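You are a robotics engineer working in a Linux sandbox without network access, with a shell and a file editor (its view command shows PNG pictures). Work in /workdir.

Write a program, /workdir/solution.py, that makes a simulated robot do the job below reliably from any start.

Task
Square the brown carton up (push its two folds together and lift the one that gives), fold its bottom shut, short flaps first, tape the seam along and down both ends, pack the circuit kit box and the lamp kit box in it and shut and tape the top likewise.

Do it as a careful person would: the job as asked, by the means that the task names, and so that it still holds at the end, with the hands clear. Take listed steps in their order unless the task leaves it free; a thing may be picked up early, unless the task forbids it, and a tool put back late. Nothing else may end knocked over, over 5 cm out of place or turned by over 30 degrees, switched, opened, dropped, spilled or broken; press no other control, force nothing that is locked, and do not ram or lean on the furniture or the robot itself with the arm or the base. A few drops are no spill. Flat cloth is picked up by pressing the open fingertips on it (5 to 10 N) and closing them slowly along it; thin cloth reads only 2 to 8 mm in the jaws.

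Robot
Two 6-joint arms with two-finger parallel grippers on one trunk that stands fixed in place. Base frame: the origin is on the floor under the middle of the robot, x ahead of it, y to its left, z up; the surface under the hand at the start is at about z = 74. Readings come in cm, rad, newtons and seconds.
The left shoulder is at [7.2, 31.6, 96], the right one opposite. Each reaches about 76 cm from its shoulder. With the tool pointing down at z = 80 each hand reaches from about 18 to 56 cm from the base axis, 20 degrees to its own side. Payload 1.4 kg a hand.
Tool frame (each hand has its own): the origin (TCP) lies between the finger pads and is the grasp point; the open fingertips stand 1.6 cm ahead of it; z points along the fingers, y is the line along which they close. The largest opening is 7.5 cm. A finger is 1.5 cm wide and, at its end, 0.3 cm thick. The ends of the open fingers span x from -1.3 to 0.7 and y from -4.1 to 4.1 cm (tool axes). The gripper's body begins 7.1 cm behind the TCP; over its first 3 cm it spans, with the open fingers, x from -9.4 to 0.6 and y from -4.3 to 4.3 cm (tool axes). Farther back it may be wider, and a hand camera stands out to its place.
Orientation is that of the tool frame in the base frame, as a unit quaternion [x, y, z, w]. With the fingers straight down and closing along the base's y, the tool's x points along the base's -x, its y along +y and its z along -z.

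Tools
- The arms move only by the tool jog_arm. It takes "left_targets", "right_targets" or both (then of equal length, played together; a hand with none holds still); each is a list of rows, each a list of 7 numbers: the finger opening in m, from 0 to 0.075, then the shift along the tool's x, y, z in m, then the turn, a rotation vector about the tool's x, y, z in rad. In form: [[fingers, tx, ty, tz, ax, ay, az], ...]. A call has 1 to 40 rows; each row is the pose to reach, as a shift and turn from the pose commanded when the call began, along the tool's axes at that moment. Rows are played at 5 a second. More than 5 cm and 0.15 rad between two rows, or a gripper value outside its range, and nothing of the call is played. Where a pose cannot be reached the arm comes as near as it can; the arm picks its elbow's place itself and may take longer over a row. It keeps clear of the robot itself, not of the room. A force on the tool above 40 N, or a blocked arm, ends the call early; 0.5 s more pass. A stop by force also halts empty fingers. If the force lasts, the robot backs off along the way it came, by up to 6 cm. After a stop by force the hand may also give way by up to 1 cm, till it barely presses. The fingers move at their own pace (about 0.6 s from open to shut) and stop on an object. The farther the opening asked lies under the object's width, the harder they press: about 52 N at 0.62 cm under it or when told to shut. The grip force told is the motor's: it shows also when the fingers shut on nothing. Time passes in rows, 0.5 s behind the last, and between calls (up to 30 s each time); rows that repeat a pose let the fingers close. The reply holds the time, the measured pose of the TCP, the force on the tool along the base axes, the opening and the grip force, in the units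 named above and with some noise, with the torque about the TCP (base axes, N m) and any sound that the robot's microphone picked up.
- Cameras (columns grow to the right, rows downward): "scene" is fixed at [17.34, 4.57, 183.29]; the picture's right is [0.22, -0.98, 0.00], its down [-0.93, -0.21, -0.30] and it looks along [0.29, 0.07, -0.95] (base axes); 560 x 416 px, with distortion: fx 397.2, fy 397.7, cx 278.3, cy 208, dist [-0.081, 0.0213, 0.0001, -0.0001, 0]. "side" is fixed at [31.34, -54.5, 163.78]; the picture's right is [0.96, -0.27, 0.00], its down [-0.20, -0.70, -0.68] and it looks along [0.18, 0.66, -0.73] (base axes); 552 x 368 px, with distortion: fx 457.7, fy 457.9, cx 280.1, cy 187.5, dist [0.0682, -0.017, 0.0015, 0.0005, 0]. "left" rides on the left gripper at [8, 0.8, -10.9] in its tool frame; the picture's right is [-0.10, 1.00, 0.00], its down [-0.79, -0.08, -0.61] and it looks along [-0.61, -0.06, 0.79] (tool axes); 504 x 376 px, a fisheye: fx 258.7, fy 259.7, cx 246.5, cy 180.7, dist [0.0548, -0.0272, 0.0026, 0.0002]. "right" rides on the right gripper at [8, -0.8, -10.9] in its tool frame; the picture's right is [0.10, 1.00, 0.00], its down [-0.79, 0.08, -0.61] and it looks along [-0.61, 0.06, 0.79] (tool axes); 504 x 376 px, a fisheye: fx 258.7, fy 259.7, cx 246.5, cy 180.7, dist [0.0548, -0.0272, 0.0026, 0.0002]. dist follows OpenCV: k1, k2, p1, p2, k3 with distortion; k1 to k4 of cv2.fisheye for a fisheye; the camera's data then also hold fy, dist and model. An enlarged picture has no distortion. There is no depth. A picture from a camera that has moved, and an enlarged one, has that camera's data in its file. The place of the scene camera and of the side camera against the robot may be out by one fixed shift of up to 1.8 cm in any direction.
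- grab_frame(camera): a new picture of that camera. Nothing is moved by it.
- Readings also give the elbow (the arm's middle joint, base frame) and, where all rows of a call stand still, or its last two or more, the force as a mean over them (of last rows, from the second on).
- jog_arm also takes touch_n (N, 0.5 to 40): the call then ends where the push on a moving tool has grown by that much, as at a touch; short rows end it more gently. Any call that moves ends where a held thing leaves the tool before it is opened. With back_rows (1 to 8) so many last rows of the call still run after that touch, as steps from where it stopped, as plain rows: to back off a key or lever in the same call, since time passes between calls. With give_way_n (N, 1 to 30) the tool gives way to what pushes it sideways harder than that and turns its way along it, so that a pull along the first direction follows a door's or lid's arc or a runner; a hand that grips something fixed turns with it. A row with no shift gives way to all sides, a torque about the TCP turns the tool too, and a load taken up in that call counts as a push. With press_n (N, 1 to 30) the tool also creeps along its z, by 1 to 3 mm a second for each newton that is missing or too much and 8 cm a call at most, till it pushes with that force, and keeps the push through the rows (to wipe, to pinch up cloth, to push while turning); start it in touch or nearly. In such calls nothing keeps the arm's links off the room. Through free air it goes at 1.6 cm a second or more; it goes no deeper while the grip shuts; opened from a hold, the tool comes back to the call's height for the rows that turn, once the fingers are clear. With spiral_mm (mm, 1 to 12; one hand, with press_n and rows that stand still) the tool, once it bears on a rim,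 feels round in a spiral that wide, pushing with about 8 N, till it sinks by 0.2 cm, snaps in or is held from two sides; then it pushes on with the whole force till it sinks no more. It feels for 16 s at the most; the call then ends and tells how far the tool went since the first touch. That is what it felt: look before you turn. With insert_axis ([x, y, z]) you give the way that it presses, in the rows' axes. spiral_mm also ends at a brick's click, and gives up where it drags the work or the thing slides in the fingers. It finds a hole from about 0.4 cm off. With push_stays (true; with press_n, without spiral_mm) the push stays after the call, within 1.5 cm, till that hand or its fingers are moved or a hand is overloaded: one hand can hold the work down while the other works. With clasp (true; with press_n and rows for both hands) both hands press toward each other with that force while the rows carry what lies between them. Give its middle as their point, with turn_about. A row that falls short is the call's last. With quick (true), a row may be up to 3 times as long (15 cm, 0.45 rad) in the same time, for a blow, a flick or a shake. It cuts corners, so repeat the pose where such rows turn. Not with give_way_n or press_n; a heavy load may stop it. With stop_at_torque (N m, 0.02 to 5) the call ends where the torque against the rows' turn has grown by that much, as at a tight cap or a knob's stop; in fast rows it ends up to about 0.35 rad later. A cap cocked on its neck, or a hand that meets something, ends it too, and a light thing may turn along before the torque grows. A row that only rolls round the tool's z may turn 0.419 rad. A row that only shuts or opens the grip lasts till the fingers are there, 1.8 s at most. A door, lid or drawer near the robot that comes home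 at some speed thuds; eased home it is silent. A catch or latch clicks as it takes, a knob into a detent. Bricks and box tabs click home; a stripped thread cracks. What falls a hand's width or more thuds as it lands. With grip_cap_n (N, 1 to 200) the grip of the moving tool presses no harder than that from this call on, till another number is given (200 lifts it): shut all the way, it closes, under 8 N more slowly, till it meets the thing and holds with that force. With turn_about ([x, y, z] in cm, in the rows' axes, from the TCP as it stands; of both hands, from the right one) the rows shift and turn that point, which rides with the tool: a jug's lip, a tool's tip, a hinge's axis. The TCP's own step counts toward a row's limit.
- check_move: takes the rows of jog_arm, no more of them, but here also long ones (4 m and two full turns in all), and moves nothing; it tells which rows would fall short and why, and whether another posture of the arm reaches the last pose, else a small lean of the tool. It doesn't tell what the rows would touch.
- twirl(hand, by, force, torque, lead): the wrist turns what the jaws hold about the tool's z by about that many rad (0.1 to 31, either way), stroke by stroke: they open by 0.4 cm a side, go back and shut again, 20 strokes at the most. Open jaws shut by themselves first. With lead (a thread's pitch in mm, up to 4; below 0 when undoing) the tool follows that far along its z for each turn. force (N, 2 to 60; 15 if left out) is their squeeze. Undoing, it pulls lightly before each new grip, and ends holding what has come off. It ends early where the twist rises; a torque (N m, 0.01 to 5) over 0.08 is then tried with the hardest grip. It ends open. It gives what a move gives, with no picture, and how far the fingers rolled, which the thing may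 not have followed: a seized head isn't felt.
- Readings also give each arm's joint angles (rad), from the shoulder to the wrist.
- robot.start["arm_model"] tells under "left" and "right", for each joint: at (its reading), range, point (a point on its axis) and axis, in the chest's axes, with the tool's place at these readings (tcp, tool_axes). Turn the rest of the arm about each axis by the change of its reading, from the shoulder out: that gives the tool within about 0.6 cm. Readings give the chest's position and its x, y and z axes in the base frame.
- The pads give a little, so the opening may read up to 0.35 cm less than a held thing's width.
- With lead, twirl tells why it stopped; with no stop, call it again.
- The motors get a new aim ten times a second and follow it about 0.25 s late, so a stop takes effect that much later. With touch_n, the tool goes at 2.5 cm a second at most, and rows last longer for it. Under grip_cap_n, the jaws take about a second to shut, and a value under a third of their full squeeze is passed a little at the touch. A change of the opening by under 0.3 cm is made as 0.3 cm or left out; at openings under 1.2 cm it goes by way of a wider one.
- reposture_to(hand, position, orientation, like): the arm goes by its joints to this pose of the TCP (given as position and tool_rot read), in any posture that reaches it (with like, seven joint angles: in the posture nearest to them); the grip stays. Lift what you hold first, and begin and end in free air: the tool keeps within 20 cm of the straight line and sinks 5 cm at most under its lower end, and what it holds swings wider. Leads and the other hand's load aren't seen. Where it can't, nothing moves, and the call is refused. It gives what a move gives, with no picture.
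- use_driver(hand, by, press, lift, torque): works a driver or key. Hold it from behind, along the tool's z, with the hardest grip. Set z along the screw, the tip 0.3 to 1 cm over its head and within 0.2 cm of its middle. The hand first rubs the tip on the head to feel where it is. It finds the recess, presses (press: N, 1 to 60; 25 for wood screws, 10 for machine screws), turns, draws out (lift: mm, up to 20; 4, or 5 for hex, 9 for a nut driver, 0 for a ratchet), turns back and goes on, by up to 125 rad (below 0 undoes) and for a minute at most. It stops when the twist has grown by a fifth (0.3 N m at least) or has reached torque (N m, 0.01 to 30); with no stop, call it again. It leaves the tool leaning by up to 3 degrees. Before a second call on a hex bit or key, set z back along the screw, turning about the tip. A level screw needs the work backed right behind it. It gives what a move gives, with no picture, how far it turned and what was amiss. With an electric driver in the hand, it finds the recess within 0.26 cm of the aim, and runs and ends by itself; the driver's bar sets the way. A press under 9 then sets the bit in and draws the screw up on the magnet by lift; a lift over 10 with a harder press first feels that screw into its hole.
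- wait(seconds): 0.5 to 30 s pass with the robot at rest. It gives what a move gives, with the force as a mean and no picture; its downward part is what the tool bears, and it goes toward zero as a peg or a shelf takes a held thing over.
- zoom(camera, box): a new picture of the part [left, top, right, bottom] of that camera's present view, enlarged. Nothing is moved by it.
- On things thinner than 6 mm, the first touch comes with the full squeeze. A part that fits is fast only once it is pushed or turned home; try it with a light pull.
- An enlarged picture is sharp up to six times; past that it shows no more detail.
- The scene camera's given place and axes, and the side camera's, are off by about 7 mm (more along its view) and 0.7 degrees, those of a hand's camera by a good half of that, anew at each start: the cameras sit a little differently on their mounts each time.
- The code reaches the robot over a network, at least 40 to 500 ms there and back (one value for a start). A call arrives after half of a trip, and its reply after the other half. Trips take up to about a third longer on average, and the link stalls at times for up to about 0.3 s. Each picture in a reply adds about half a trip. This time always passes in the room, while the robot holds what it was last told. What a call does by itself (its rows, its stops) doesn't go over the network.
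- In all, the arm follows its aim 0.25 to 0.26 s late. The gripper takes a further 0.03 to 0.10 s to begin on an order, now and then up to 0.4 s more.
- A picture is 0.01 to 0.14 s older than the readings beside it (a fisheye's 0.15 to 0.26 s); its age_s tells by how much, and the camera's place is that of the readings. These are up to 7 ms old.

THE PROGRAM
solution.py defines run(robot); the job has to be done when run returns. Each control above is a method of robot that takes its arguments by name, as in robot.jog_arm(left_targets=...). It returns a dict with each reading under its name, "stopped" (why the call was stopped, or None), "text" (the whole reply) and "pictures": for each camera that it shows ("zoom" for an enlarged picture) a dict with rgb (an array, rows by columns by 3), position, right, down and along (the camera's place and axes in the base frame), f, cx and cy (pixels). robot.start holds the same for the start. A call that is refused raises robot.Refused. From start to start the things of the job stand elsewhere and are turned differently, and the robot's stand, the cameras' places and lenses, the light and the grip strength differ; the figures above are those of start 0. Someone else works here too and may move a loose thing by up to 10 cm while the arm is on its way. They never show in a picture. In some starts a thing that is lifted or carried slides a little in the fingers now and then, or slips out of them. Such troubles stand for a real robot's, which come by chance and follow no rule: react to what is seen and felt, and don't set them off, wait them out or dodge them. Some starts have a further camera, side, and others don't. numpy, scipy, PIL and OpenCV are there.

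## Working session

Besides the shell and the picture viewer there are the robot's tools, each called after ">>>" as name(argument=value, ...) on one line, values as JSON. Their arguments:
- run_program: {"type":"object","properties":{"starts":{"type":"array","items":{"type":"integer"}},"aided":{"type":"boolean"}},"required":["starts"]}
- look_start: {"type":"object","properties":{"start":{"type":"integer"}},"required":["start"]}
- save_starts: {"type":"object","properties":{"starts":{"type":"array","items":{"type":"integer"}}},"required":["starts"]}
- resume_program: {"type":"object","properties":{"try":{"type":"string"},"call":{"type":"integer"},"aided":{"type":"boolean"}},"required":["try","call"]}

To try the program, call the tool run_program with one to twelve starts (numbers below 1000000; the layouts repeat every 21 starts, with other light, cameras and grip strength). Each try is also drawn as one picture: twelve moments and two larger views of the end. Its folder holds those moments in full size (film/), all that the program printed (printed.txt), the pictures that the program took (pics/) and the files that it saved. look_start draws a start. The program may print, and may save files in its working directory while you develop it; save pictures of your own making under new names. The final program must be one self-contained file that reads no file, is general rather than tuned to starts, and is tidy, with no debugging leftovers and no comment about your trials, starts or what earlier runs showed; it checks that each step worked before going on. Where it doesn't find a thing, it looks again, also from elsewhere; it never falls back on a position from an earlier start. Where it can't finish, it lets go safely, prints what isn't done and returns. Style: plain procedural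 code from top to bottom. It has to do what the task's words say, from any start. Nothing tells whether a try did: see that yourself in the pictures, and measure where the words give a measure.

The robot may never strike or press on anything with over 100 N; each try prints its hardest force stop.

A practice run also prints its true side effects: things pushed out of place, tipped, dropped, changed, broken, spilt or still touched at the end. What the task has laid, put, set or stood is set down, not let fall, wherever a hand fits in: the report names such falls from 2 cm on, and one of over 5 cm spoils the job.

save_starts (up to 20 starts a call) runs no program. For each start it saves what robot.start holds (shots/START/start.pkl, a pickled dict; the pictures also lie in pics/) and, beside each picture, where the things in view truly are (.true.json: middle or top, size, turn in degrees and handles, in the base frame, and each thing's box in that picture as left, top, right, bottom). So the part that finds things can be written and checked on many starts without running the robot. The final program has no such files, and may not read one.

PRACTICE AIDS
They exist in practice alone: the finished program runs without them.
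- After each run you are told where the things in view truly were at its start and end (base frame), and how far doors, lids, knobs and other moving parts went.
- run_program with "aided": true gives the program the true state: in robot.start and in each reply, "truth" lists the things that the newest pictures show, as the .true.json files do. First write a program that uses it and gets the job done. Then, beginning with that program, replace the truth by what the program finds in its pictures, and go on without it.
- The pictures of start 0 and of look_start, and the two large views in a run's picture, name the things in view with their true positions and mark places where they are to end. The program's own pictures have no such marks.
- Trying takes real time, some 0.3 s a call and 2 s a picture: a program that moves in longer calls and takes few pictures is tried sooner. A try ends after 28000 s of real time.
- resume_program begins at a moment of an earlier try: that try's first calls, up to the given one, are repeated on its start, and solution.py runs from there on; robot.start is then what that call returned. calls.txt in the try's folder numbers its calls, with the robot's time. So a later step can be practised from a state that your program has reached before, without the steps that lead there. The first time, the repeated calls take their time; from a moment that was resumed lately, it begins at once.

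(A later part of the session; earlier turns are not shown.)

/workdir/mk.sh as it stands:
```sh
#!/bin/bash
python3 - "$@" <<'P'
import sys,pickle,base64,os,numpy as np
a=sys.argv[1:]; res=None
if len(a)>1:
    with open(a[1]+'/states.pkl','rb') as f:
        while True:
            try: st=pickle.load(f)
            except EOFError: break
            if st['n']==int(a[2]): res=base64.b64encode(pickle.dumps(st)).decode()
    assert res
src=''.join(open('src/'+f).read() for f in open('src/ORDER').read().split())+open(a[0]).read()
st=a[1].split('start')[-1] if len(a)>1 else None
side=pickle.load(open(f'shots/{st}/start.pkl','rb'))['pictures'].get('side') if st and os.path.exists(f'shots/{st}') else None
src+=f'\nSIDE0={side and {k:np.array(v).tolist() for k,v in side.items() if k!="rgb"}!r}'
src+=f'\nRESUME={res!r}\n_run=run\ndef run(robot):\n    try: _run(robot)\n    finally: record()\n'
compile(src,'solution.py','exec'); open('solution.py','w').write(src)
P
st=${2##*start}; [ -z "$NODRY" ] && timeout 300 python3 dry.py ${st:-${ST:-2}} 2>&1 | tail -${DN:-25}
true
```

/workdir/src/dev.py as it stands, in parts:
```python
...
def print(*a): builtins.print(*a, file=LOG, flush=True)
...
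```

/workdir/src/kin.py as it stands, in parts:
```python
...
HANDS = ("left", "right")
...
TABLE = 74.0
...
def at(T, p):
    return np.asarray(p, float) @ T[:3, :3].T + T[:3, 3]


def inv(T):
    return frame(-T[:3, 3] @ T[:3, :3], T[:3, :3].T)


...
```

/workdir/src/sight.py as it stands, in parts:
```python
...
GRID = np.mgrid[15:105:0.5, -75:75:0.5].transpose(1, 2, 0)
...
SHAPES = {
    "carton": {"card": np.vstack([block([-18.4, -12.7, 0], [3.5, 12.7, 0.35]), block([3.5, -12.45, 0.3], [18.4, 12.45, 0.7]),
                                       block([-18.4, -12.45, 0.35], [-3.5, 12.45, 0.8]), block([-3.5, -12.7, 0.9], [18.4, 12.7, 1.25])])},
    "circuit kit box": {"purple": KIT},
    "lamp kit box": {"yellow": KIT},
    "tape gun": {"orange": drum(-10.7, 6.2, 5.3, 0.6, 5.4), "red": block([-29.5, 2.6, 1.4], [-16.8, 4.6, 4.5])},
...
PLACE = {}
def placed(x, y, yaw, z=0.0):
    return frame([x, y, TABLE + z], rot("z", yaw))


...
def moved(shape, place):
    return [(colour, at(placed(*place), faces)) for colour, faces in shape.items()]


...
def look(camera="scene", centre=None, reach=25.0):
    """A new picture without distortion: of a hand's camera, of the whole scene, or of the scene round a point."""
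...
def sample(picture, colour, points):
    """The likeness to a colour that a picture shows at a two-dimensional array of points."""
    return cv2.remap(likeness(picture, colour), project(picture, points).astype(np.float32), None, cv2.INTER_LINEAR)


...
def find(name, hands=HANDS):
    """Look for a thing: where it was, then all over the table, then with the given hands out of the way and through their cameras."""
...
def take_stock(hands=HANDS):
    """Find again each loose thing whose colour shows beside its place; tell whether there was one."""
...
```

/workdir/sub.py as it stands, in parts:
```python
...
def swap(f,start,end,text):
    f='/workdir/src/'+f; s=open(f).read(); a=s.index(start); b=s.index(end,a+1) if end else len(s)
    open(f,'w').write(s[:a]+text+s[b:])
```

```bash
cd /workdir; head -20 runs/091_start6/log.txt; sed -n 1,400p src/sight.py
```

```text
==== [0] find the things
[39] calibrated 0.4,-0.1,0.4,1.0,-1.6,-0.7 0.0,-0.4,-0.3,1.1,0.1,-4.1 51.6,6.6,-89.9 57.3,31.4,-1.3 50.1,43.6,-51.1 70.1,-27.7,10.7
==== [39] square the carton up
[41] strayed tape gun
square at 51.6,6.6,-89.9 -> 48.0,2.0,-86.0 margin 12
[44] strayed tape gun
[48] strayed tape gun
square at 51.6,6.7,-89.9 -> 48.0,2.0,-86.0 margin 12
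[51] strayed tape gun
[55] strayed tape gun
square at 51.6,6.7,-89.9 -> 48.0,2.0,-86.0 margin 12
[58] strayed tape gun
[62] strayed tape gun
square at 51.6,6.7,-89.9 -> 48.0,2.0,-86.0 margin 12
[65] strayed tape gun
[69] strayed tape gun
square at 51.6,6.7,-89.9 -> 48.0,2.0,-86.0 margin 12
[72] strayed tape gun
[76] strayed tape gun
square at 51.6,6.7,-89.9 -> 48.0,2.0,-86.0 margin 12


# ---------------------------------------------------------------- seeing

MOUNT = {camera: np.eye(4) for camera in ("left", "right", "scene")}
TINT = {}
GREEN = np.array([-0.21, -0.145])
COLOUR = {"card": (0.22, -0.33), "yellow": (0.1, -0.9), "purple": (0.4, 0.33), "red": (0.8, -0.1), "orange": (0.35, -0.85)}
WIDE = np.array([[400.0, 0, 560], [0, 400, 340], [0, 0, 1]])
GRID = np.mgrid[15:105:0.5, -75:75:0.5].transpose(1, 2, 0)
PARK = (24, 48, 99, 0, 85, 0)
VIEWS = [(30, 28, 103, -35, 20, -100), (45, 12, 95, -100, 20, -100), (45, 18, 90, -95, 58, 0), (55, 30, 90, 20, 40, -70),
         (27, 17, 90, 15, 60, 25), (48, 15, 95, -5, 20, 100), (45, 12, 90, -40, 20, 100), (25, 20, 90, -10, 80, 90)]
LOOKOUTS = [(33, 42, 103, 10, 72, 0), (36, 28, 103, -20, 72, 0), (33, 18, 103, -45, 72, 0)]


def block(low, high):
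    """The six faces of a cuboid."""
    cube = [np.roll([s, a, b], k) for k in range(3) for s in (-1, 1) for a, b in ((-1, -1), (-1, 1), (1, 1), (1, -1))]
    return (np.add(low, high) + np.reshape(cube, (6, 4, 3)) * np.subtract(high, low)) / 2


def drum(x, y, radius, low, high):
    """The faces of an upright cylinder."""
    half = radius * np.tan(np.pi / 16)
    return np.vstack([at(frame([x, y, 0], rot("z", a)), block([-radius, -half, low], [radius, half, high])) for a in np.arange(0, 180, 22.5)])


KIT = block([-7.95, -2.35, 0], [7.95, 2.35, 6.45])
SHAPES = {
    "carton": {"card": np.vstack([block([-18.4, -12.7, 0], [3.5, 12.7, 0.35]), block([3.5, -12.45, 0.3], [18.4, 12.45, 0.7]),
                                       block([-18.4, -12.45, 0.35], [-3.5, 12.45, 0.8]), block([-3.5, -12.7, 0.9], [18.4, 12.7, 1.25])])},
    "circuit kit box": {"purple": KIT},
    "lamp kit box": {"yellow": KIT},
    "tape gun": {"orange": drum(-10.7, 6.2, 5.3, 0.6, 5.4), "red": block([-29.5, 2.6, 1.4], [-16.8, 4.6, 4.5])},
}
PLACE = {}


def placed(x, y, yaw, z=0.0):
    return frame([x, y, TABLE + z], rot("z", yaw))


def place_of(T):
    return np.array([T[0, 3], T[1, 3], np.degrees(np.arctan2(T[1, 0], T[0, 0]))])


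def moved(shape, place):
    return [(colour, at(placed(*place), faces)) for colour, faces in shape.items()]


def mirrored(hand, x, y, z, heading, down, roll):
    """A pose that is written for the left hand, for either hand."""
    side = 1 if hand == "left" else -1
    return frame([x, side * y, z], tool(side * heading, down, side * roll))


def lens(shot):
    return np.array([[shot["f"], 0, shot["cx"]], [0, shot.get("fy", shot["f"]), shot["cy"]], [0, 0, 1]])


def given_pose(shot):
    return frame(shot["position"], Rotation.from_matrix(np.column_stack([shot["right"], shot["down"], shot["along"]])).as_matrix())


def eye(picture):
    """Where the camera of a picture truly stood."""
    camera = picture["camera"]
    carrier = true_pose(camera, picture["q"]) if camera in HANDS else np.eye(4)
    return carrier @ picture["seat"] @ MOUNT[camera]


def project(picture, points):
    p = at(inv(picture["eye"]), points) @ picture["lens"].T
    return np.clip(p[..., :2] / np.maximum(p[..., 2:], 1e-3), -1e4, 1e4)


def look(camera="scene", centre=None, reach=25.0):
    """A new picture without distortion: of a hand's camera, of the whole scene, or of the scene round a point."""
    if camera in HANDS:
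        shot = call("grab_frame", camera=camera)["pictures"][camera]
        rgb = cv2.fisheye.undistortImage(shot["rgb"], lens(shot), np.array(shot["dist"], float), Knew=WIDE, new_size=(1120, 700))
        picture = {"rgb": rgb, "lens": WIDE, "seat": inv(ARM[camera]["read"]) @ given_pose(shot), "q": ARM[camera]["q"]}
    else:
        whole = STATE["scene"]
        box = size = np.array([0, 0, *whole["size"]])
        if centre is not None:
            middle = project({"eye": given_pose(whole), "lens": lens(whole)}, centre)
            half = whole["f"] * reach / np.linalg.norm(np.subtract(centre, whole["position"]))
            middle = np.clip(middle, half / 2, size[2:] - half / 2)
            box = np.clip(np.r_[middle - half, middle + half], 0, np.tile(size[2:], 2))
        shot = call("zoom", camera=camera, box=[int(b) for b in box])["pictures"]["zoom"]
        picture = {"rgb": shot["rgb"], "lens": lens(shot), "seat": given_pose(shot)}
    logs = np.log(cv2.GaussianBlur(picture["rgb"].astype(np.float32), (0, 0), 1.0) + 4)
    picture.update(camera=camera, chroma=logs[..., ::2] - logs[..., 1:2])
    picture["eye"] = eye(picture)
    return picture


def learn_tints(pictures):
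    """Each camera's colour cast, from how it shows the green table."""
    for camera in {p["camera"] for p in pictures}:
        colours = np.vstack([p["chroma"][::4, ::4][p["rgb"][::4, ::4, 1] > 45] for p in pictures if p["camera"] == camera])
        TINT[camera] = np.median(colours[colours[:, 0] < np.percentile(colours[:, 0], 8) + 0.06], axis=0) - GREEN


def likeness(picture, colour):
    """+1 where a picture shows a colour, -1 where it shows the table, 0 elsewhere."""
    if colour not in picture:
        axis = np.array(COLOUR[colour]) - GREEN
        x = picture["chroma"] - TINT[picture["camera"]] - GREEN
        along, beside = x @ (axis / (axis @ axis)), x @ unit([axis[1], -axis[0]])
        near = (np.abs(beside) < 0.11 + 0.12 * np.clip(along, 0, 2) * np.linalg.norm(axis)) & (along < 2) & (picture["rgb"].max(2) > 12)
        picture[colour] = (np.clip(2 * along - 1, -1, 1) * near).astype(np.float32)
    return picture[colour]


def sample(picture, colour, points):
    """The likeness to a colour that a picture shows at a two-dimensional array of points."""
    return cv2.remap(likeness(picture, colour), project(picture, points).astype(np.float32), None, cv2.INTER_LINEAR)


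def top_view(picture, colour, height):
    return sample(picture, colour, np.dstack([GRID, np.full(GRID.shape[:2], TABLE + height)]))


def search(pictures, shape, yaws):
    """The place on the table where the footprint of a shape suits the pictures best."""
    views = {colour: sum(top_view(p, colour, 0.7 * faces[..., 2].max()) for p in pictures) for colour, faces in shape.items()}
    best = (-np.inf,)
    for yaw in yaws:
        score = 0
        for colour, faces in moved(shape, (0, 0, yaw)):
            inside = np.zeros((129, 129), np.float32)
            for quad in faces:
                cv2.fillConvexPoly(inside, np.rint(2 * quad[:, 1::-1] + 64).astype(np.int32), 1)
            ring = cv2.dilate(inside, np.ones((9, 9))) - inside
            score = score + cv2.filter2D(views[colour], -1, inside / inside.sum() - 0.5 * ring / ring.sum(), borderType=cv2.BORDER_CONSTANT)
        best = max(best, (score.max(), *GRID.reshape(-1, 2)[score.argmax()], yaw))
    return np.array(best[1:])


def dots(faces):
    """Points along the sides of faces."""
    s = np.linspace(0.05, 0.95, 10)[:, None, None, None]
    return (faces * (1 - s) + np.roll(faces, -1, axis=1) * s).reshape(-1, 3)


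def outline(picture, colour, faces, reach):
    """The dots of some faces that are seen on their outline, the outward normals there, how far out the outline is seen
    (in pixels) and how many dots nothing else hides."""
    corners, points = project(picture, faces), project(picture, dots(faces))
    size = np.array(picture["rgb"].shape[1::-1])
    ahead = (at(inv(picture["eye"]), faces)[..., 2] > 3).all(1)
    mask = np.zeros(size[::-1], np.float32)
    for quad in corners[ahead]:
        cv2.fillConvexPoly(mask, (16 * quad).astype(np.int32), 1, shift=4)
    side = np.roll(corners, -1, axis=1) - corners
    normal = side[..., ::-1] * [1, -1] / (np.linalg.norm(side, axis=2, keepdims=True) + 1e-9)
    normal *= np.sign((normal * (corners - corners.mean(1, keepdims=True))).sum(2, keepdims=True)) * ahead[:, None, None]
    normal = np.tile(normal.reshape(-1, 2), (10, 1))

    def profile(image, index, steps):
        xy = (points[index, None] + normal[index, None] * steps[:, None]).astype(np.float32)
        return cv2.remap(image, xy, None, cv2.INTER_LINEAR) if len(index) else xy[..., 0]

    index = np.flatnonzero(((points > 2) & (points < size - 3)).all(1) & normal.any(1))
    index = index[profile(mask, index, np.array([1.5, 5.0])).max(1) < 0.3]
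    index = index[np.unique((points[index] // 7) @ [1, 1000], return_index=True)[1]]
    sums = np.pad(profile(likeness(picture, colour), index, np.arange(-reach - 5, reach + 5) + 0.5).cumsum(1), ((0, 0), (1, 0)))
    inner, outer = sums[:, 5:-5] - sums[:, :-10], sums[:, 10:] - sums[:, 5:-5]
    best = (inner - outer - 0.02 * np.abs(np.arange(-reach, reach + 1))).argmax(1)
    plain = (np.abs(sums[:, reach + 4] - sums[:, reach]) > 2.2) & (np.abs(sums[:, reach + 10] - sums[:, reach + 6]) > 2.2)
    inner, outer = inner[np.arange(len(best)), best], outer[np.arange(len(best)), best]
    seen = (inner > 1.8) & (outer < -1.8)
    return index[seen], normal[index[seen]], (best - reach + (inner + outer) / 2)[seen], np.sum(seen | plain)


def fit(pictures, model, guess, spread, reaches=(40, 25, 15, 8, 5)):
    """Fit the numbers of a model, which gives colours and faces, to the outlines in some pictures.

    Gives the numbers, their uncertainties and the share of the outlines that is seen where the model has it.
    """
    values, spread = np.array(guess, float), np.array(spread, float)

    def across(values, found):
        points = [dots(faces) for _, faces in model(values)]
        return np.concatenate([(project(p, P[f[0]]) * f[1]).sum(1) for (p, P), f in zip(itertools.product(pictures, points), found)])

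    for reach in reaches:
        found = [outline(p, *part, reach) for p, part in itertools.product(pictures, model(values))]
        off, now = np.concatenate([f[2] for f in found]), across(values, found)
        J = 100 * np.array([across(values + d, found) - now for d in np.diag(spread / 100)]).T
        change = np.zeros(len(values))
        for _ in range(5):
            weighted = J.T * 0.15 / ((reach / 5) ** 2 + (off - J @ change) ** 2)
            doubt = np.linalg.inv(weighted @ J + np.eye(len(values)))
            change = doubt @ (weighted @ off - (values - guess) / spread)
        values += change * spread
    model(values)
    return values, np.sqrt(np.diag(doubt)) * spread, np.sum(np.abs(off - J @ change) < 2.5) / max(1, sum(f[3] for f in found))


def locate(pictures, shape, guess, loose=1.0):
    """The place of a shape near a guess, or None if the pictures do not bear it out."""
    place, doubt, share = fit(pictures, lambda v: moved(shape, v), guess, [5, 5, 15])
    if os.environ.get("V") or share < .65: print("  locate", list(shape), f1(doubt, 2), round(share, 2)) #D
    return place if share > 0.5 and (doubt / loose < [0.25, 0.25, 1.3]).all() else None


def survey(picture):
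    """Map how far each place on the table is from its edge, or from anything on it but the things of the job."""
    free = (top_view(picture, "card", 0) < -0.3).astype(np.uint8)
    taken, lens_at = np.zeros_like(free), picture["eye"][:3, 3]
    for name, place in PLACE.items():
        points = np.vstack([faces for _, faces in moved(SHAPES[name], place)]).reshape(-1, 3) - lens_at
        shadow = lens_at + points * (TABLE - lens_at[2]) / points[:, 2:]
        cv2.fillConvexPoly(taken, cv2.convexHull(np.rint(2 * (shadow[:, :2] - GRID[0, 0])[:, ::-1]).astype(np.int32)), 1)
    table = cv2.fillConvexPoly(np.zeros_like(free), cv2.convexHull(cv2.findNonZero(cv2.erode(free, np.ones((5, 5))))), 1)
    free = cv2.medianBlur(free | cv2.dilate(taken, np.ones((5, 5))) & cv2.dilate(table, np.ones((5, 5))), 5)
    STATE["room"] = (cv2.distanceTransform(free, cv2.DIST_L2, 5) - cv2.distanceTransform(1 - free, cv2.DIST_L2, 5)) / 2


def rim(T, x, y):
    """Points all over a level rectangle with these half sizes."""
    return at(T, np.mgrid[-x:x:9j, -y:y:5j, 0:1].reshape(3, -1).T)


def room(points):
    """How far the outermost of some points is inside the free part of the table."""
    index = np.clip(np.rint(2 * (points[:, :2] - GRID[0, 0])).astype(int), 0, np.array(GRID.shape[:2]) - 1)
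    return STATE["room"][index[:, 0], index[:, 1]].min()


def set_errors(errors, pictures):
    """Put errors into the model: per arm those of its joints, stand and camera, then the scene camera's and the table's height."""
    for hand, e in zip(HANDS, errors[:36].reshape(2, 3, 6)):
        ARM[hand].update(zero=e[0].copy(), stand=frame(BASE[hand] + errors[42] * UP) @ twist(e[1]) @ frame(-BASE[hand]))
        MOUNT[hand] = twist(e[2])
    MOUNT["scene"] = twist(errors[36:42])
    for picture in pictures:
        picture["eye"] = eye(picture)


def adjust(pictures, names):
    """Fit the errors of the arms and cameras, and the places of some things, to the pictures."""
    def model(values):
        set_errors(values[:43], pictures)
        return [part for name, place in zip(names, values[43:].reshape(-1, 3)) for part in moved(SHAPES[name], place)]

    arm = [0.045] * 6 + [0.5, 0.5, 0.3, 0.007, 0.007, 0.002] + [0.3] * 3 + [0.008] * 3
    spread = arm * 2 + [1.3] * 3 + [0.014] * 3 + [0.7] + [4, 4, 8] * len(names)
    values, _, share = fit(pictures, model, np.r_[np.zeros(43), np.ravel([PLACE[name] for name in names])], spread, (80, 50, 30, 20, 12, 8, 5, 4))
    PLACE.update(zip(names, values[43:].reshape(-1, 3)))
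    return share


# ---------------------------------------------------------------- getting about

def bounds(name, place=None):
    """The pose and half sizes of the box round a thing."""
    points = np.vstack(list(SHAPES[name].values())).reshape(-1, 3)
    low, high = points.min(0), points.max(0)
    return placed(*(PLACE[name] if place is None else place)) @ frame((low + high) / 2), (high - low) / 2


def look_at(name, place=None):
    box, half = bounds(name, place)
    return look("scene", box[:3, 3], np.linalg.norm(half) + 7)


def boxes_of(name):
    if name != "tape gun":
        return [bounds(name)]
    parts = (([-10.7, 6.2], [4.9, 4.9]), ([-22, 3.6], [7.5, 1.2]), ([-4, 1.5], [5.5, 3]))
    return [(placed(*PLACE[name]) @ frame([*middle, 2.9]), np.array([*half, 2.9])) for middle, half in parts]


def obstacles(*but):
    return [box for name in PLACE if name not in but for box in boxes_of(name)]


def distance(points, boxes):
    """How far the nearest of some points is from the nearest of some boxes."""
    return min([np.inf] + [gap_to(np.c_[points, np.zeros(len(points))], *box).min() for box in boxes])


def raised(hand, T, by):
    """A pose lifted by that much, or as near to it as the arm gets."""
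    return true_pose(hand, np.clip(reading_for(hand, frame(by * UP) @ T)[0], LOW + 0.1, HIGH - 0.1)) if by else T


def travel(left=None, right=None, but=()):
    """Bring hands to (pose, opening) through free air, over whatever stands in the way."""
    ways = {}
    for hand, goal in zip(HANDS, (left, right)):
        if goal is not None:
            (B, opening), A, routes = goal, ARM[hand]["aim"], []
            for up, down in sorted(itertools.product((0, 4, 9, 15), repeat=2), key=sum):
                route = [raised(hand, A, up)] + swing(hand, raised(hand, A, up), raised(hand, B, down), 8)
                routes.append((min(clear(hand, T, max(opening, ARM[hand]["grip"]), obstacles(*but)) for T in route), route))
                if routes[-1][0] > 2.5:
                    break
            route = max(routes, key=lambda r: r[0])[1]
            ways[hand] = [route[0]] + [(T, opening) for T in route[1:] + [B]]
    move(**ways, step=4.2, turn=0.125, hold=1, fresh=True)


def park(*hands):
    travel(**{hand: (mirrored(hand, *PARK), 0) for hand in hands})
    for hand in hands:
        if ARM[hand].get("lost") or np.linalg.norm(miss(hand)) > 2.5:
            resync(hand)


def find(name, hands=HANDS):
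    """Look for a thing: where it was, then all over the table, then with the given hands out of the way and through their cameras."""
    shape, yaws = SHAPES[name], np.arange(-180, 180 if name == "tape gun" else 0, 6)
    last = PLACE.get(name)
    for stage in range(4):
        if stage == 0 and last is not None:
            place = locate([look_at(name)], shape, last)
        else:
            pictures = []
            if stage == 3:
                for view in LOOKOUTS:
                    travel(**{hand: (mirrored(hand, *view), 0) for hand in hands})
                    pictures += [look(hand) for hand in hands]
            if stage >= 2 and hands:
                park(*hands)
            guess = search(pictures + [look()], shape, yaws)
            place = locate(pictures + [look_at(name, guess)], shape, guess)
        if place is not None:
            if name != "tape gun":
                place[2] += 180 * np.round(((-90 if last is None else last[2]) - place[2]) / 180)
            PLACE[name] = place
            return placed(*place)
    raise Stuck(f"the {name} is not to be seen")


def take_stock(hands=HANDS):
    """Find again each loose thing whose colour shows beside its place; tell whether there was one."""
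    if DRY: return False #D
    picture, strayed = look(), []
    for name in PLACE.keys() - {"carton"}:
        colour, faces = moved(SHAPES[name], PLACE[name])[-1]
        points = np.dstack([GRID, np.full(GRID.shape[:2], faces[..., 2].max())])
        shown = cv2.erode((sample(picture, colour, points) > 0.3).astype(np.uint8), np.ones((2, 2)))
        off = np.abs(at(inv(placed(*PLACE[name])), points[shown > 0]) - (SHAPES[name][colour].min((0, 1)) + SHAPES[name][colour].max((0, 1))) / 2)
        beside = (off - np.ptp(SHAPES[name][colour], axis=(0, 1)) / 2)[:, :2].max(1)
        if np.sum((beside > 3) & (beside < 13)) > 20:
            strayed.append(name)
    for name in strayed:
        print(f"[{S['n']}] strayed", name) #D
        find(name, hands)
    return bool(strayed)


def calibrate():
    """Find the things, and the errors of the arms and cameras, by looking at the things from many sides."""
    names = ["carton", "circuit kit box", "lamp kit box"]
    park(*HANDS)
    for _ in range(3):
        pictures = [look()]
        learn_tints(pictures)
        for name in names:
            pictures.append(look("scene", find(name)[:3, 3], 26 if name == "carton" else 16))
        for views in zip(VIEWS, VIEWS[::-1]):
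            move(**{hand: swing(hand, ARM[hand]["aim"], mirrored(hand, *view), 6) for hand, view in zip(HANDS, views)}, step=4.5, turn=0.14, hold=2)
            pictures += [look(hand) for hand in HANDS]
        park(*HANDS)
        before = [PLACE[name] for name in names]
        if max(np.abs(at(find(name), [8, 0, 0]) - at(placed(*place), [8, 0, 0])).max() for name, place in zip(names, before)) > 0.6:
            continue
        learn_tints(pictures)
        share = adjust(pictures, names)
        for hand, arm in ARM.items():
            arm.update(pose=true_pose(hand, arm["q"]), aim=true_pose(hand, joints(hand, arm["sent"])[0]))
        if share > 0.5:
            gun = locate(pictures, SHAPES["tape gun"], search(pictures, SHAPES["tape gun"], range(-180, 180, 6)))
            PLACE["tape gun"] = gun if gun is not None else place_of(find("tape gun"))
            survey(pictures[0])
            return
    raise Stuck("the cameras do not agree on where the things are")


def begin(robot):
    whole = robot.start["pictures"]["scene"]
    STATE.update(robot=robot, packed=[], scene={**whole, "rgb": None, "size": whole["rgb"].shape[1::-1]})
    note(robot.start)
    for hand in HANDS:
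        adopt(hand, ARM[hand]["read"])
        ARM[hand]["grip"] = ARM[hand]["gap"]
```

```bash
cd /workdir; cat sub.py; python3 - <<'E'
from sub import *
swap('sight.py','def take_stock','def calibrate','''def take_stock(hands=HANDS):
    """Find again each loose thing whose colour shows beside its place; tell whether one has been moved."""
    if DRY: return False #D
    picture, before = look(), dict(PLACE)
    for name in sorted(PLACE.keys() - {"carton"}):
        colour, faces = next(iter(SHAPES[name].items()))
        points = np.dstack([GRID, np.full(GRID.shape[:2], TABLE + faces[..., 2].max())])
        shown = cv2.erode((sample(picture, colour, points) > 0.3).astype(np.uint8), np.ones((2, 2)))
        own = at(inv(placed(*PLACE[name])), points[shown > 0])
        beside = np.maximum(faces.min((0, 1)) - own, own - faces.max((0, 1)))[:, :2].max(1)
        if np.sum((beside > 3) & (beside < 13)) > 20:
            print(f"[{S['n']}] strayed", name, np.sum((beside > 3) & (beside < 13))) #D
            find(name, hands)
    return any((np.abs(PLACE[name] - place) > [1.5, 1.5, 8]).any() for name, place in before.items())


''')
E
./mk.sh none.py | tail -3; cat src/tape.py src/pack.py
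```

```text
def sub(f,*pairs):
    f='/workdir/src/'+f; s=open(f).read()
    for a,b in pairs:
        assert s.count(a)==1,(f,a,s.count(a)); s=s.replace(a,b)
    open(f,'w').write(s)
def swap(f,start,end,text):
    f='/workdir/src/'+f; s=open(f).read(); a=s.index(start); b=s.index(end,a+1) if end else len(s)
    open(f,'w').write(s[:a]+text+s[b:])
tape at 41.6,-7.7,-164.0,48.0 margin 6.1
gun pitch 51 margin 4.3
dry ok, calls to 257


# ---------------------------------------------------------------- taping

GUN = "tape gun"
GUN_PLANE = frame(2.9 * UP)
GUN_WEIGHT = 4.4


def gun_grasp(pitch):
    return frame([-19, 3.6, 0], tool(0, pitch))


def gun_at(W, s, h, lean):
    """The gun with its roller at a place by the seam and its handle leaning toward the robot."""
    return W @ frame([s, 0, h], rot("y", lean) @ [[0, -1, 0], [0, 0, 1], [-1, 0, 0]])


def rolling(W, s, h, lean, along=0.0, up=0.0):
    return gun_at(W, s, h, lean) @ STATE["grasp"], None, W[:3, :3] @ [along, 0, up], inv(STATE["grasp"])[:3, 3]


def roller(W):
    return at(inv(W) @ ARM["right"]["pose"], inv(STATE["grasp"])[:3, 3])


def on_tape(W, h, press=0.0):
    """The left fingertips beside the far half of the seam."""
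    return W @ tip([-4, -2, h], tool(121, 42, -90)), 0, -press * UP


def gun_ease(W, pitch, least=-np.inf):
    """How easily the right hand, holding the gun at that pitch, takes it up and follows the seam."""
    grasp, worst = gun_grasp(pitch), 12.0
    for s, h, lean, push in ((-13.4, -4.2, 17, 0), (13.4, 1.5, 52, 0), (13, -2.5, 54, 0), (12.5, -5, 50, -10), (-12.5, -4.2, 17, 11)):
        T = gun_at(W, s, h, lean) @ grasp
        worst = min(worst, margin("right", T))
        if worst > least:
            sent = chain("right", reading_for("right", T)[0] + lead("right", T, push * W[:3, 0], inv(grasp)[:3, 3]))[2]
            worst = min(worst, margin("right", sent) + 3, 5 * clear("right", sent, 2.2, [(BEAM[0], BEAM[1] + 2)]) + 1)
        if worst <= least:
            return worst
    return min(worst, ease("right", [placed(*PLACE[GUN], z) @ grasp for z in (2.9, 10)], 5, [], least) + 2)


def taping_place():
    """Where the carton is best shut and taped: the seam has to lie at the right reach and slant for the right arm."""
    others = obstacles("carton")

    def score(option, least):
        W = deck(option[:3])
        worst = min(3 * room(rim(W @ frame([-2, 0, 0]), 9.2, 5)), standing_room(option[:3], others) + 2)
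        if worst > least:
            worst = min(worst, gun_ease(W, option[3], least))
        if worst > least:
            worst = min(worst, 2 + ease("left", [on_wall(W, 0)[0], poke(W, -25)[0], poke(W, 88)[0], across(W, 7, 7)[0], across(W, 0, 5)[0], on_tape(W, 4)[0]], 3, others, least - 2))
        if worst > least:
            worst = min(worst, ease("right", [in_corner(W, 6, 0, 54, 0, 0.3)[0], astride(W, 0)[0], astride(W, 90)[0]], 3, others, least))
        return worst

    options = []
    for reach, bearing, slant, pitch in itertools.product(range(38, 47), range(4, 54, 4), range(-32, -7, 4), range(36, 73, 6)):
        x, y, _ = BASE["right"] + rot("z", bearing)[:, 0] * reach
        options.append((abs(bearing - 30) / 16 + abs(reach - 41) / 4 + abs(slant + 20) / 16 + abs(pitch - 56) / 30, (x, y, bearing + slant - 180, pitch)))
    option, worst = choose(options, score)
    print("tape at", f1(option), "margin", round(worst, 1)) #D
    return np.array(option[:3]), worst


def gun_pitch():
    """The best pitch at which to hold the gun, and its ease."""
    return choose([(abs(pitch - 56) / 20, pitch) for pitch in range(33, 76, 3)], lambda pitch, least: gun_ease(deck(), pitch, least))


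def hold_shut():
    """Bring the left fingertips down on both long flaps and press them flat."""
    W = deck()
    travel(left=across(W, 8, 7.5)[:2])
    move(left=across(W, 6, 7.5), hold=1, learn=["left"])
    move(left=[across(W, 3.8, 7.5), across(W, 2.2, 5.6, 8), across(W, 0.2, 4.8, 14)], step=0.8, hold=2)
    settle("left", rounds=1)
    show("held", "l") #D


def take_gun():
    for _ in range(4):
        find(GUN, ["right"])
        pitch, worst = gun_pitch()
        print("gun pitch", pitch, "margin", round(worst, 1)) #D
        STATE["grasp"] = gun_grasp(pitch)
        if take("right", GUN, GUN_PLANE @ STATE["grasp"], 5, 2.2, 200):
            if not STATE.pop("dropped", False):
                STATE["home"] = PLACE[GUN]
            ARM["right"]["load"] = (GUN_WEIGHT, at(inv(STATE["grasp"]), [-11.5, 4.5, 0]))
            move(right=raised("right", ARM["right"]["aim"], 12), step=1.5, hold=1, fresh=True)
            return
    raise Stuck("the tape gun could not be taken up")


def roll_to(*way, learn=("right",)):
    return move(right=rolling(deck(), *way), step=0.5, turn=0.05, hold=1, learn=learn)


def track():
    """Follow the carton, which may slide a little under the hands."""
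    place = locate([look_at("carton")], SHAPES["carton"], PLACE["carton"])
    print("  track", None if place is None else f1(place - PLACE["carton"])) #D
    if place is not None:
        PLACE["carton"] = place


def reach_past(*way):
    """Draw the roller on, against the pull of the tape, until it has come as far along the seam as it should."""
    for _ in range(4):
        roll_to(*way)
        track()
        if roller(deck())[0] > way[0] - 0.5:
            break


def stick(s, h, lean, up):
    """Press the roller on a wall, harder and harder, until the tape is heard to take; gives the push that did it."""
    heard = len(STATE["heard"])
    for push in -np.sign(s) * np.array([4, 7, 9, 11, 13]):
        roll_to(s, h, lean, push, up)
        glook(f"press {push}") #D
        if "rip" in STATE["heard"][heard:]:
            break
    return np.sign(push) * np.clip(abs(push) + 2, 10, 13)


def tape():
    """Lay one strip up the far wall, along the seam and down the near wall, and cut it; tell whether the tape was heard
    to run on the far wall, which no camera sees."""
    W = deck()
    R = W[:3, :3]
    above = rolling(W, -14.5, 3, 30)[0]
    beside = aside("right", above, -18)
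    move(right=swing("right", ARM["right"]["aim"], beside) + swing("right", beside, above, 3) + [rolling(W, -14.5, -2, 22)], hold=1)
    move(left=(ARM["left"]["aim"], None, -33 * UP), right=rolling(W, -13.6, -4, 17), step=0.5, hold=1, learn=["right"])
    settle("right", rounds=2, within=0.3)
    glook("ready"); show("", "l") #D
    heard = len(STATE["heard"])
    push = stick(-12.4, -4, 17, 0)
    for h, lean in ((-2.8, 18), (-1.6, 20), (-0.4, 23)):
        roll_to(-12.4, h, lean, push, 2, learn=())
        glook("up") #D
    track()
    roll_to(-12.4, 3, 25, learn=())
    glook("high") #D
    on_far_wall = STATE["heard"][heard:].count("rip") >= 2
    reach_past(-10.2, 2.6, 27)
    glook("over") #D
    roll_to(-9.8, 1.2, 28, 0, -10, learn=())
    glook("land") #D
    roll_to(-8, 1.2, 28, 0, -10)
    glook("press", "side") #D
    move(left=[shifted("left", R @ [2, -2, 3]), shifted("left", R @ [3, -14, 8])], fresh=True)
    move(left=swing("left", ARM["left"]["aim"], frame(R @ [3, -16, 8]) @ on_tape(deck(), 0)[0], 3))
    for s, lean in ((-3, 36), (2, 42), (7, 45)):
        track()
        roll_to(s, 1.2, lean, 0, -10)
        glook("top") #D
    track()
    move(left=[on_tape(deck(), 4), on_tape(deck(), 1)], hold=1)
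    move(left=on_tape(deck(), 0, 24), step=0.6, hold=1, learn=["left"])
    glook("held"); show("", "l") #D
    roll_to(10.3, 1.2, 48, 0, -8)
    glook("edge") #D
    reach_past(13.2, 1.2, 52)
    glook("corner") #D
    roll_to(13, -1, 54)
    roll_to(12.9, -2.5, 54)
    glook("corner") #D
    push = stick(12.4, -2.5, 54, -1)
    for h, lean in ((-3.8, 53), (-5, 50)):
        roll_to(12.4, h, lean, push, -2)
        glook("down") #D
    heard = len(STATE["heard"])
    for lean in (45, 40, 35, 30):
        roll_to(12.4, -5, lean, -8)
        glook("tilt") #D
        if "snap" in STATE["heard"][heard:]:
            break
    W = deck()
    above = rolling(W, 12, 5, 46)[0]
    move(right=[rolling(W, 14, -4, 42), rolling(W, 13.5, 2, 46), above], step=1, fresh=True)
    move(right=swing("right", above, aside("right", above, -25), 3))
    move(left=[shifted("left", 4 * UP), shifted("left", R @ [0, -14, 8])], fresh=True)
    return on_far_wall or DRY


def tape_seen(picture, line):
    """For each point of a line in the seam's plane, whether it is more orange there than the card to either side."""
    if DRY: return [1] #D

    def colours(offsets):
        points = at(deck(), [[(s, y, h) for y in offsets] for s, h in line])
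        return cv2.remap(picture["chroma"], project(picture, points).astype(np.float32), None, cv2.INTER_LINEAR)

    card = np.median(colours(np.r_[-6:-4.4:0.25, 4.5:6.1:0.25]), axis=1)
    more = np.array([np.mean(colours(side * np.linspace(0.4, 1, 7)), axis=1) - card for side in (-1, 1)])
    print("  tape r", f1(more[..., 0].min(0), 2), "b", f1((-more[..., 1]).min(0), 2)) #D
    return ((more[..., 0] > 0.045) | (more[..., 1] < -0.18)).all(0)


def well_taped():
    """Look at the seam, and with the left hand at the near wall; tell whether the tape runs all along and down them."""
    park(*HANDS)
    see_flaps(90, (90, 90), (46, 46))
    if np.mean(tape_seen(look_at("carton"), [(s, 0) for s in np.linspace(-10, 10, 11)])) < 0.8:
        return False
    set_carton(STATE["top"], 90, 90, 90)
    for view in (frame([16, -7, 3], tool(140, 40, -60)), frame([18, -4, 5], tool(150, 48, -50))):
        travel(left=(raised("left", deck() @ view, 1), 0))
        seen = np.mean(tape_seen(look("left"), [(11.2, h) for h in (-1, -1.6, -2.2, -2.8, -3.4)])) > 0.7
        if seen:
            break
    park("left")
    return seen


# ---------------------------------------------------------------- moving the standing carton

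def clasp(W, s, height, roll, out=0.0, force=0.0):
    """Both hands' fingertips on the long walls: at a small roll they hold the carton fast, at a large one it can swing."""
    return {hand: (W @ tip([s, k * (7.7 + out), height], tool(-125 * k, 30, roll * k)), 0, force * (0.07 * UP - k * W[:3, 1])) for hand, k in SIGN.items()}


def together(*stations):
    return {hand: [station[hand] for station in stations] for hand in HANDS}


def close_in(*spot):
    travel(**{hand: way[:2] for hand, way in clasp(*spot, 4).items()})
    move(**clasp(*spot, 1), hold=1, learn=HANDS)
    settle(*HANDS, rounds=1, within=0.3)
    move(**together(clasp(*spot), clasp(*spot, 0, 12)), step=0.6, hold=2)


def back_out(*spot):
    move(**together(clasp(*spot), clasp(*spot, 3)), step=0.6)
    move(**{hand: raised(hand, way[0], 6) for hand, way in clasp(*spot, 7).items()}, fresh=True)


def turn_over():
    """Lift the carton between two fingertips under its middle, so that it swings over, and lay it on its bottom."""
    W = placed(*PLACE["carton"])
    close_in(W, -2.2, 9.6, 62)
    for s, height in ((-1.5, 12), (-1.5, 15), (-3, 18.5), (-11, 18.5), (-7, 15.5), (-3.5, 13), (-1, 10.5), (0, 8.8)):
        move(**clasp(W, s, height, 62, 0, 12), step=0.6, hold=1)
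        if S.get("truth") and not DRY: b = S["truth"]["brown carton back wall"]; print(S["n"], "turn", f1(at(inv(W), cframe()[0])), f1(b["axis"], 2), *(f1(at(inv(W) @ ARM[h]["pose"], [-.3, 0, 1.6])) for h in HANDS)) #D
    move(**clasp(W, 0, 8.4, 62, 0, 12), step=0.6)
    back_out(W, 0, 8.4, 62)
    set_carton(10.7, 0, 0, 0)


def line_up():
    """Slide the carton back to a good place for taping, if it has drifted from there."""
    now = gun_pitch()[1]
    if now > 2.5:
        return
    place, best = taping_place()
    A, B, spot = placed(*PLACE["carton"]), placed(*place), (0, STATE["top"] - 4, 35)
    reach = min(ease(hand, [clasp(W, *spot, 4)[hand][0] for W in (A, B)], 0, obstacles("carton")) for hand in HANDS)
    print("line up", f1(PLACE["carton"]), "margin", round(now), round(reach)) #D
    if best > now + 2 and reach > 0:
        close_in(A, *spot)
        for s in np.linspace(0, 1, 3 + int(np.dot(apart(A, B), [1, 15]) / 4))[1:]:
            move(**clasp(blend(A, B, s), *spot, 0, 12), step=0.6, hold=1)
        settle(*HANDS, rounds=2)
        back_out(B, *spot)
        PLACE["carton"] = place
        park(*HANDS)
        see_flaps(90, (90, 90), (46, 46))


def on_flap(W, side, pitch, h=3.5):
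    """The right hand astride an upright long flap."""
    return W @ tip([4, 7.55 * side, h], tool(180, pitch))


def slide(place):
    """Pinch an upright long flap and slide the carton to a place."""
    A, B = deck(), deck(place)
    if sum(apart(A, B)) < 0.1:
        return
    grips = [(abs(pitch - 60) / 15, (side, pitch)) for side in (-1, 1) for pitch in (45, 60, 75)]
    grip, easy = choose(grips, lambda g, least: ease("right", [on_flap(W, *g, h) for W in (A, B) for h in (3.5, 9)], 4, [], least))
    print("slide", grip, "margin", round(easy)) #D
    travel(right=(on_flap(A, *grip, 10), 4.5))
    move(right=on_flap(A, *grip), step=1.5, hold=1, learn=["right"])
    move(right=(on_flap(A, *grip), 0), hold=3)
    move(right=[on_flap(blend(A, B, s), *grip, 3.8) for s in np.linspace(0, 1, 7)[1:]], step=2, turn=0.08, hold=1)
    settle("right", rounds=2)
    move(right=[on_flap(B, *grip), (on_flap(B, *grip), 3)], hold=2)
    move(right=on_flap(B, *grip, 10), step=1.5)
    PLACE["carton"] = np.array(place, float)
    park("right")


# ---------------------------------------------------------------- packing

PITCHES = (88, 78, 68)


def in_carton(C, hand, pitch, across, height, tilt=0.0):
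    """A hand that reaches into the open carton with its whole length inside the flaps."""
    k = SIGN[hand]
    return C @ frame([-k * (0.45 + 0.16 * (90 - pitch)), across, height + 4.3], rot("x", tilt) @ tool(90 + 90 * k, pitch))


def way_in(C, hand, pitch, side):
    """From over the flaps down to the floor of the carton, on one side of it."""
    lower = ((0.5, 12, 10), (0.5, 7, 3), (1.5, 3, 5), (3.6, 0.6, 10)) if side > 0 else ((-1, 12, 5), (-2.6, 8, -4), (-2.8, 4, -7), (-2.8, 0.5, -7))
    return [in_carton(C, hand, pitch, *way) for way in ((2, 19.7, 24), *lower)]


def packing_ease(C, hand, pitch, least=-np.inf):
    return ease(hand, [way_in(C, hand, pitch, side)[i] for i, side in ((0, 1), (1, -1), (2, -1))], 5, [], least)


def packing_grasp(name, place, hands, least=-np.inf):
    """The best hand, pitch and grasp for taking a box from a place into the carton, and its ease."""
    A, others = placed(*place), obstacles(name)

    def grasp(pitch, flip):
        return kit_grasp(flip, pitch, 0.16 * (90 - pitch) - 0.5)

    def score(option, worst):
        hand, pitch, flip = option
        return min(hands[hand, pitch], ease(hand, [frame(z * UP) @ A @ grasp(pitch, flip) for z in (0, 5)], 7.5, others, max(worst, least)))

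    (hand, pitch, flip), easy = choose([((90 - pitch) / 20, (hand, pitch, flip)) for hand, pitch in hands for flip in (0, 180)], score)
    return hand, pitch, grasp(pitch, flip), easy


def seen_inside(name):
    """The points at the height of a packed box's top, in the carton's frame, where that box's colour is seen."""
    if DRY: return np.zeros((300, 2)) #D
    grid = np.mgrid[-11:11:0.5, -7.5:7.5:0.5, 6.9:7].transpose(1, 2, 3, 0)[:, :, 0]
    colour, = SHAPES[name]
    found = grid[sample(look_at("carton"), colour, at(placed(*PLACE["carton"]), grid)) > 0.3][:, :2]
    print("  inside", name, len(found), f1(np.percentile(found, [3, 97], axis=0).T.ravel()) if len(found) else "") #D
    return found


def carry_over(hand, goal):
    """Lift a box and bring it over the flaps, coming in from the side at their height."""
    start, held = ARM[hand]["aim"], ARM[hand]["held"]
    high, others = raised(hand, start, 20), obstacles(held["name"])
    side = np.sign(joints(hand, start)[0][0] - joints(hand, goal)[0][0])

    def route(deg):
        beside = aside(hand, goal, side * deg)
        return [raised(hand, start, 8), high] + swing(hand, high, beside, 8) + swing(hand, beside, goal, 5)

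    def score(deg, _):
        return 8 * min(1.5, *(min(distance(at(T @ inv(held["grasp"]), dots(KIT)), others), clear(hand, T, 5, others)) for T in route(deg)[1:-3]))

    deg, easy = choose([(deg / 30, deg) for deg in (10, 20, 30, 40, 50)], score)
    print("carry", deg, "margin", round(easy)) #D
    move(**{hand: route(deg)}, step=2.5, turn=0.09, hold=1, fresh=True)


def put_in(hand, pitch, side):
    """Set the box that a hand holds down in the carton; if it meets something there, put it back on the table."""
    carry_over(hand, frame(UP) @ way_in(placed(*PLACE["carton"]), hand, pitch, side)[0])
    track()
    way = way_in(placed(*PLACE["carton"]), hand, pitch, side)
    for i, T in enumerate(way):
        stopped = move(**{hand: T}, step=1, turn=0.05, hold=1, learn=[hand])
        show("in" if i else "over", [hand]); snap() #D
        if stopped or miss(hand)[2] > 1.3:
            move(**{hand: way[:i][::-1] + [frame(UP) @ way[0]]}, step=1, turn=0.05, fresh=True)
            move(**{hand: swing(hand, ARM[hand]["aim"], aside(hand, ARM[hand]["aim"], -35 * SIGN[hand]))})
            put_back(hand)
            break
    else:
        move(**{hand: frame(-0.5 * UP) @ way[-1]}, step=0.5, hold=1, learn=[hand])
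        ARM[hand].update(load=(0.0, np.zeros(3)), held=None)
        STATE.update(busy=None, width=0) #D
        move(**{hand: (ARM[hand]["aim"], 6.2)}, hold=3)
        show("let go", [hand]); snap() #D
        move(**{hand: [way[-1] @ frame([0, 0, -5]), (way[1], 3), (way[0], 0)]}, step=1.5, fresh=True, grip_cap_n=200)
    park(hand)


def pack():
    side = 1
    for _ in range(12):
        left = [name for name in KITS if name not in STATE["packed"]]
        if not left:
            return
        see_flaps(0, (0, 0))
        C = placed(*PLACE["carton"])
        hands = {(hand, pitch): packing_ease(C, hand, pitch) for hand in HANDS for pitch in PITCHES}
        hands = {key: easy for key, easy in hands.items() if easy > min(3, max(hands.values()) - 1)}
        for name in left:
            find(name)
        name = max(left, key=lambda name: packing_grasp(name, PLACE[name], hands)[3])
        hand, pitch, grasp, easy = packing_grasp(name, PLACE[name], hands)
        print("pack", name, hand, pitch, "margin", round(easy), [(h[0], p, round(e)) for (h, p), e in hands.items()]) #D
        if easy < min(2, max(hands.values()) - 1):
            shift_kit(name, lambda spot: max(0, min(8, max(hands.values())) - packing_grasp(name, spot, hands)[3]))
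        elif take_kit(hand, name, grasp):
            try:
                put_in(hand, pitch, side)
            except Dropped:
                after_drop(hand)
            see_flaps(0, (0, 0))
            inside = seen_inside(name)
            if len(inside) > 100:
                side = -1 if np.median(inside[:, 1]) >= 0 else 1
                STATE["packed"].append(name)
                del PLACE[name]
    raise Stuck("the kit boxes could not be packed")


def standing_room(place, others):
    """How well the standing carton fits on the table at a place, and past the other things on its way there."""
    feet = [rim(blend(placed(*PLACE["carton"], 2), placed(*place, 2), s), 11.2, 7.7) for s in (0.35, 0.7, 1)]
    return min(2 * room(feet[-1]) + 10, 4 * distance(feet[-1], others), 4 * distance(np.vstack(feet), others) + 6)


def folding_place(also=lambda place, least: 12):
    """Where the standing carton is best placed for its short flaps and for what else is to be done there, and how good that is."""
    others, now = obstacles("carton"), PLACE["carton"]

    def score(place, least):
        W, worst = deck(place), standing_room(place, others)
        for hand in HANDS:
            if worst > least:
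                worst = min(worst, ease(hand, [on_short(W, hand, a)[0] for a in (-25, 90, 120)], 0, others, least))
        if worst > least:
            worst = min(worst, ease("right", [in_corner(W, 9, 9, 30, 7.5, 1.3)[0], in_corner(W, 6, 0, 48, 0, 0.3)[0]], 5, others, least))
        return min(worst, also(place, least)) if worst > least else worst

    options = [(4 + np.hypot(x - now[0], y - now[1]) / 10 + abs(yaw + 95) / 15, (x, y, yaw))
               for x in range(38, 53) for y in range(-22, 13, 2) for yaw in range(-125, -64, 10)]
    place, worst = choose([(0, tuple(now))] + options, score)
    print("fold at", f1(place), "margin", round(worst, 1)) #D
    return np.array(place, float), worst


def packing_place():
    """A place where the left hand can pack; failing that, one for the right hand that leaves room to hand boxes over."""
    place, worst = folding_place(lambda place, least: packing_ease(placed(*place), "left", 78, least))
    if worst > 3:
        return place
    others = obstacles("carton")
    options = [(abs(y + 34) / 2 + abs(x - 44) / 4 + abs(yaw + 180) / 20, (x, y, yaw))
               for x in range(38, 53, 2) for y in range(-40, -10, 2) for yaw in range(-200, -149, 10)]
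    return np.array(choose(options, lambda place, least: min(standing_room(place, others), packing_ease(placed(*place), "right", 78, least)))[0], float)
```

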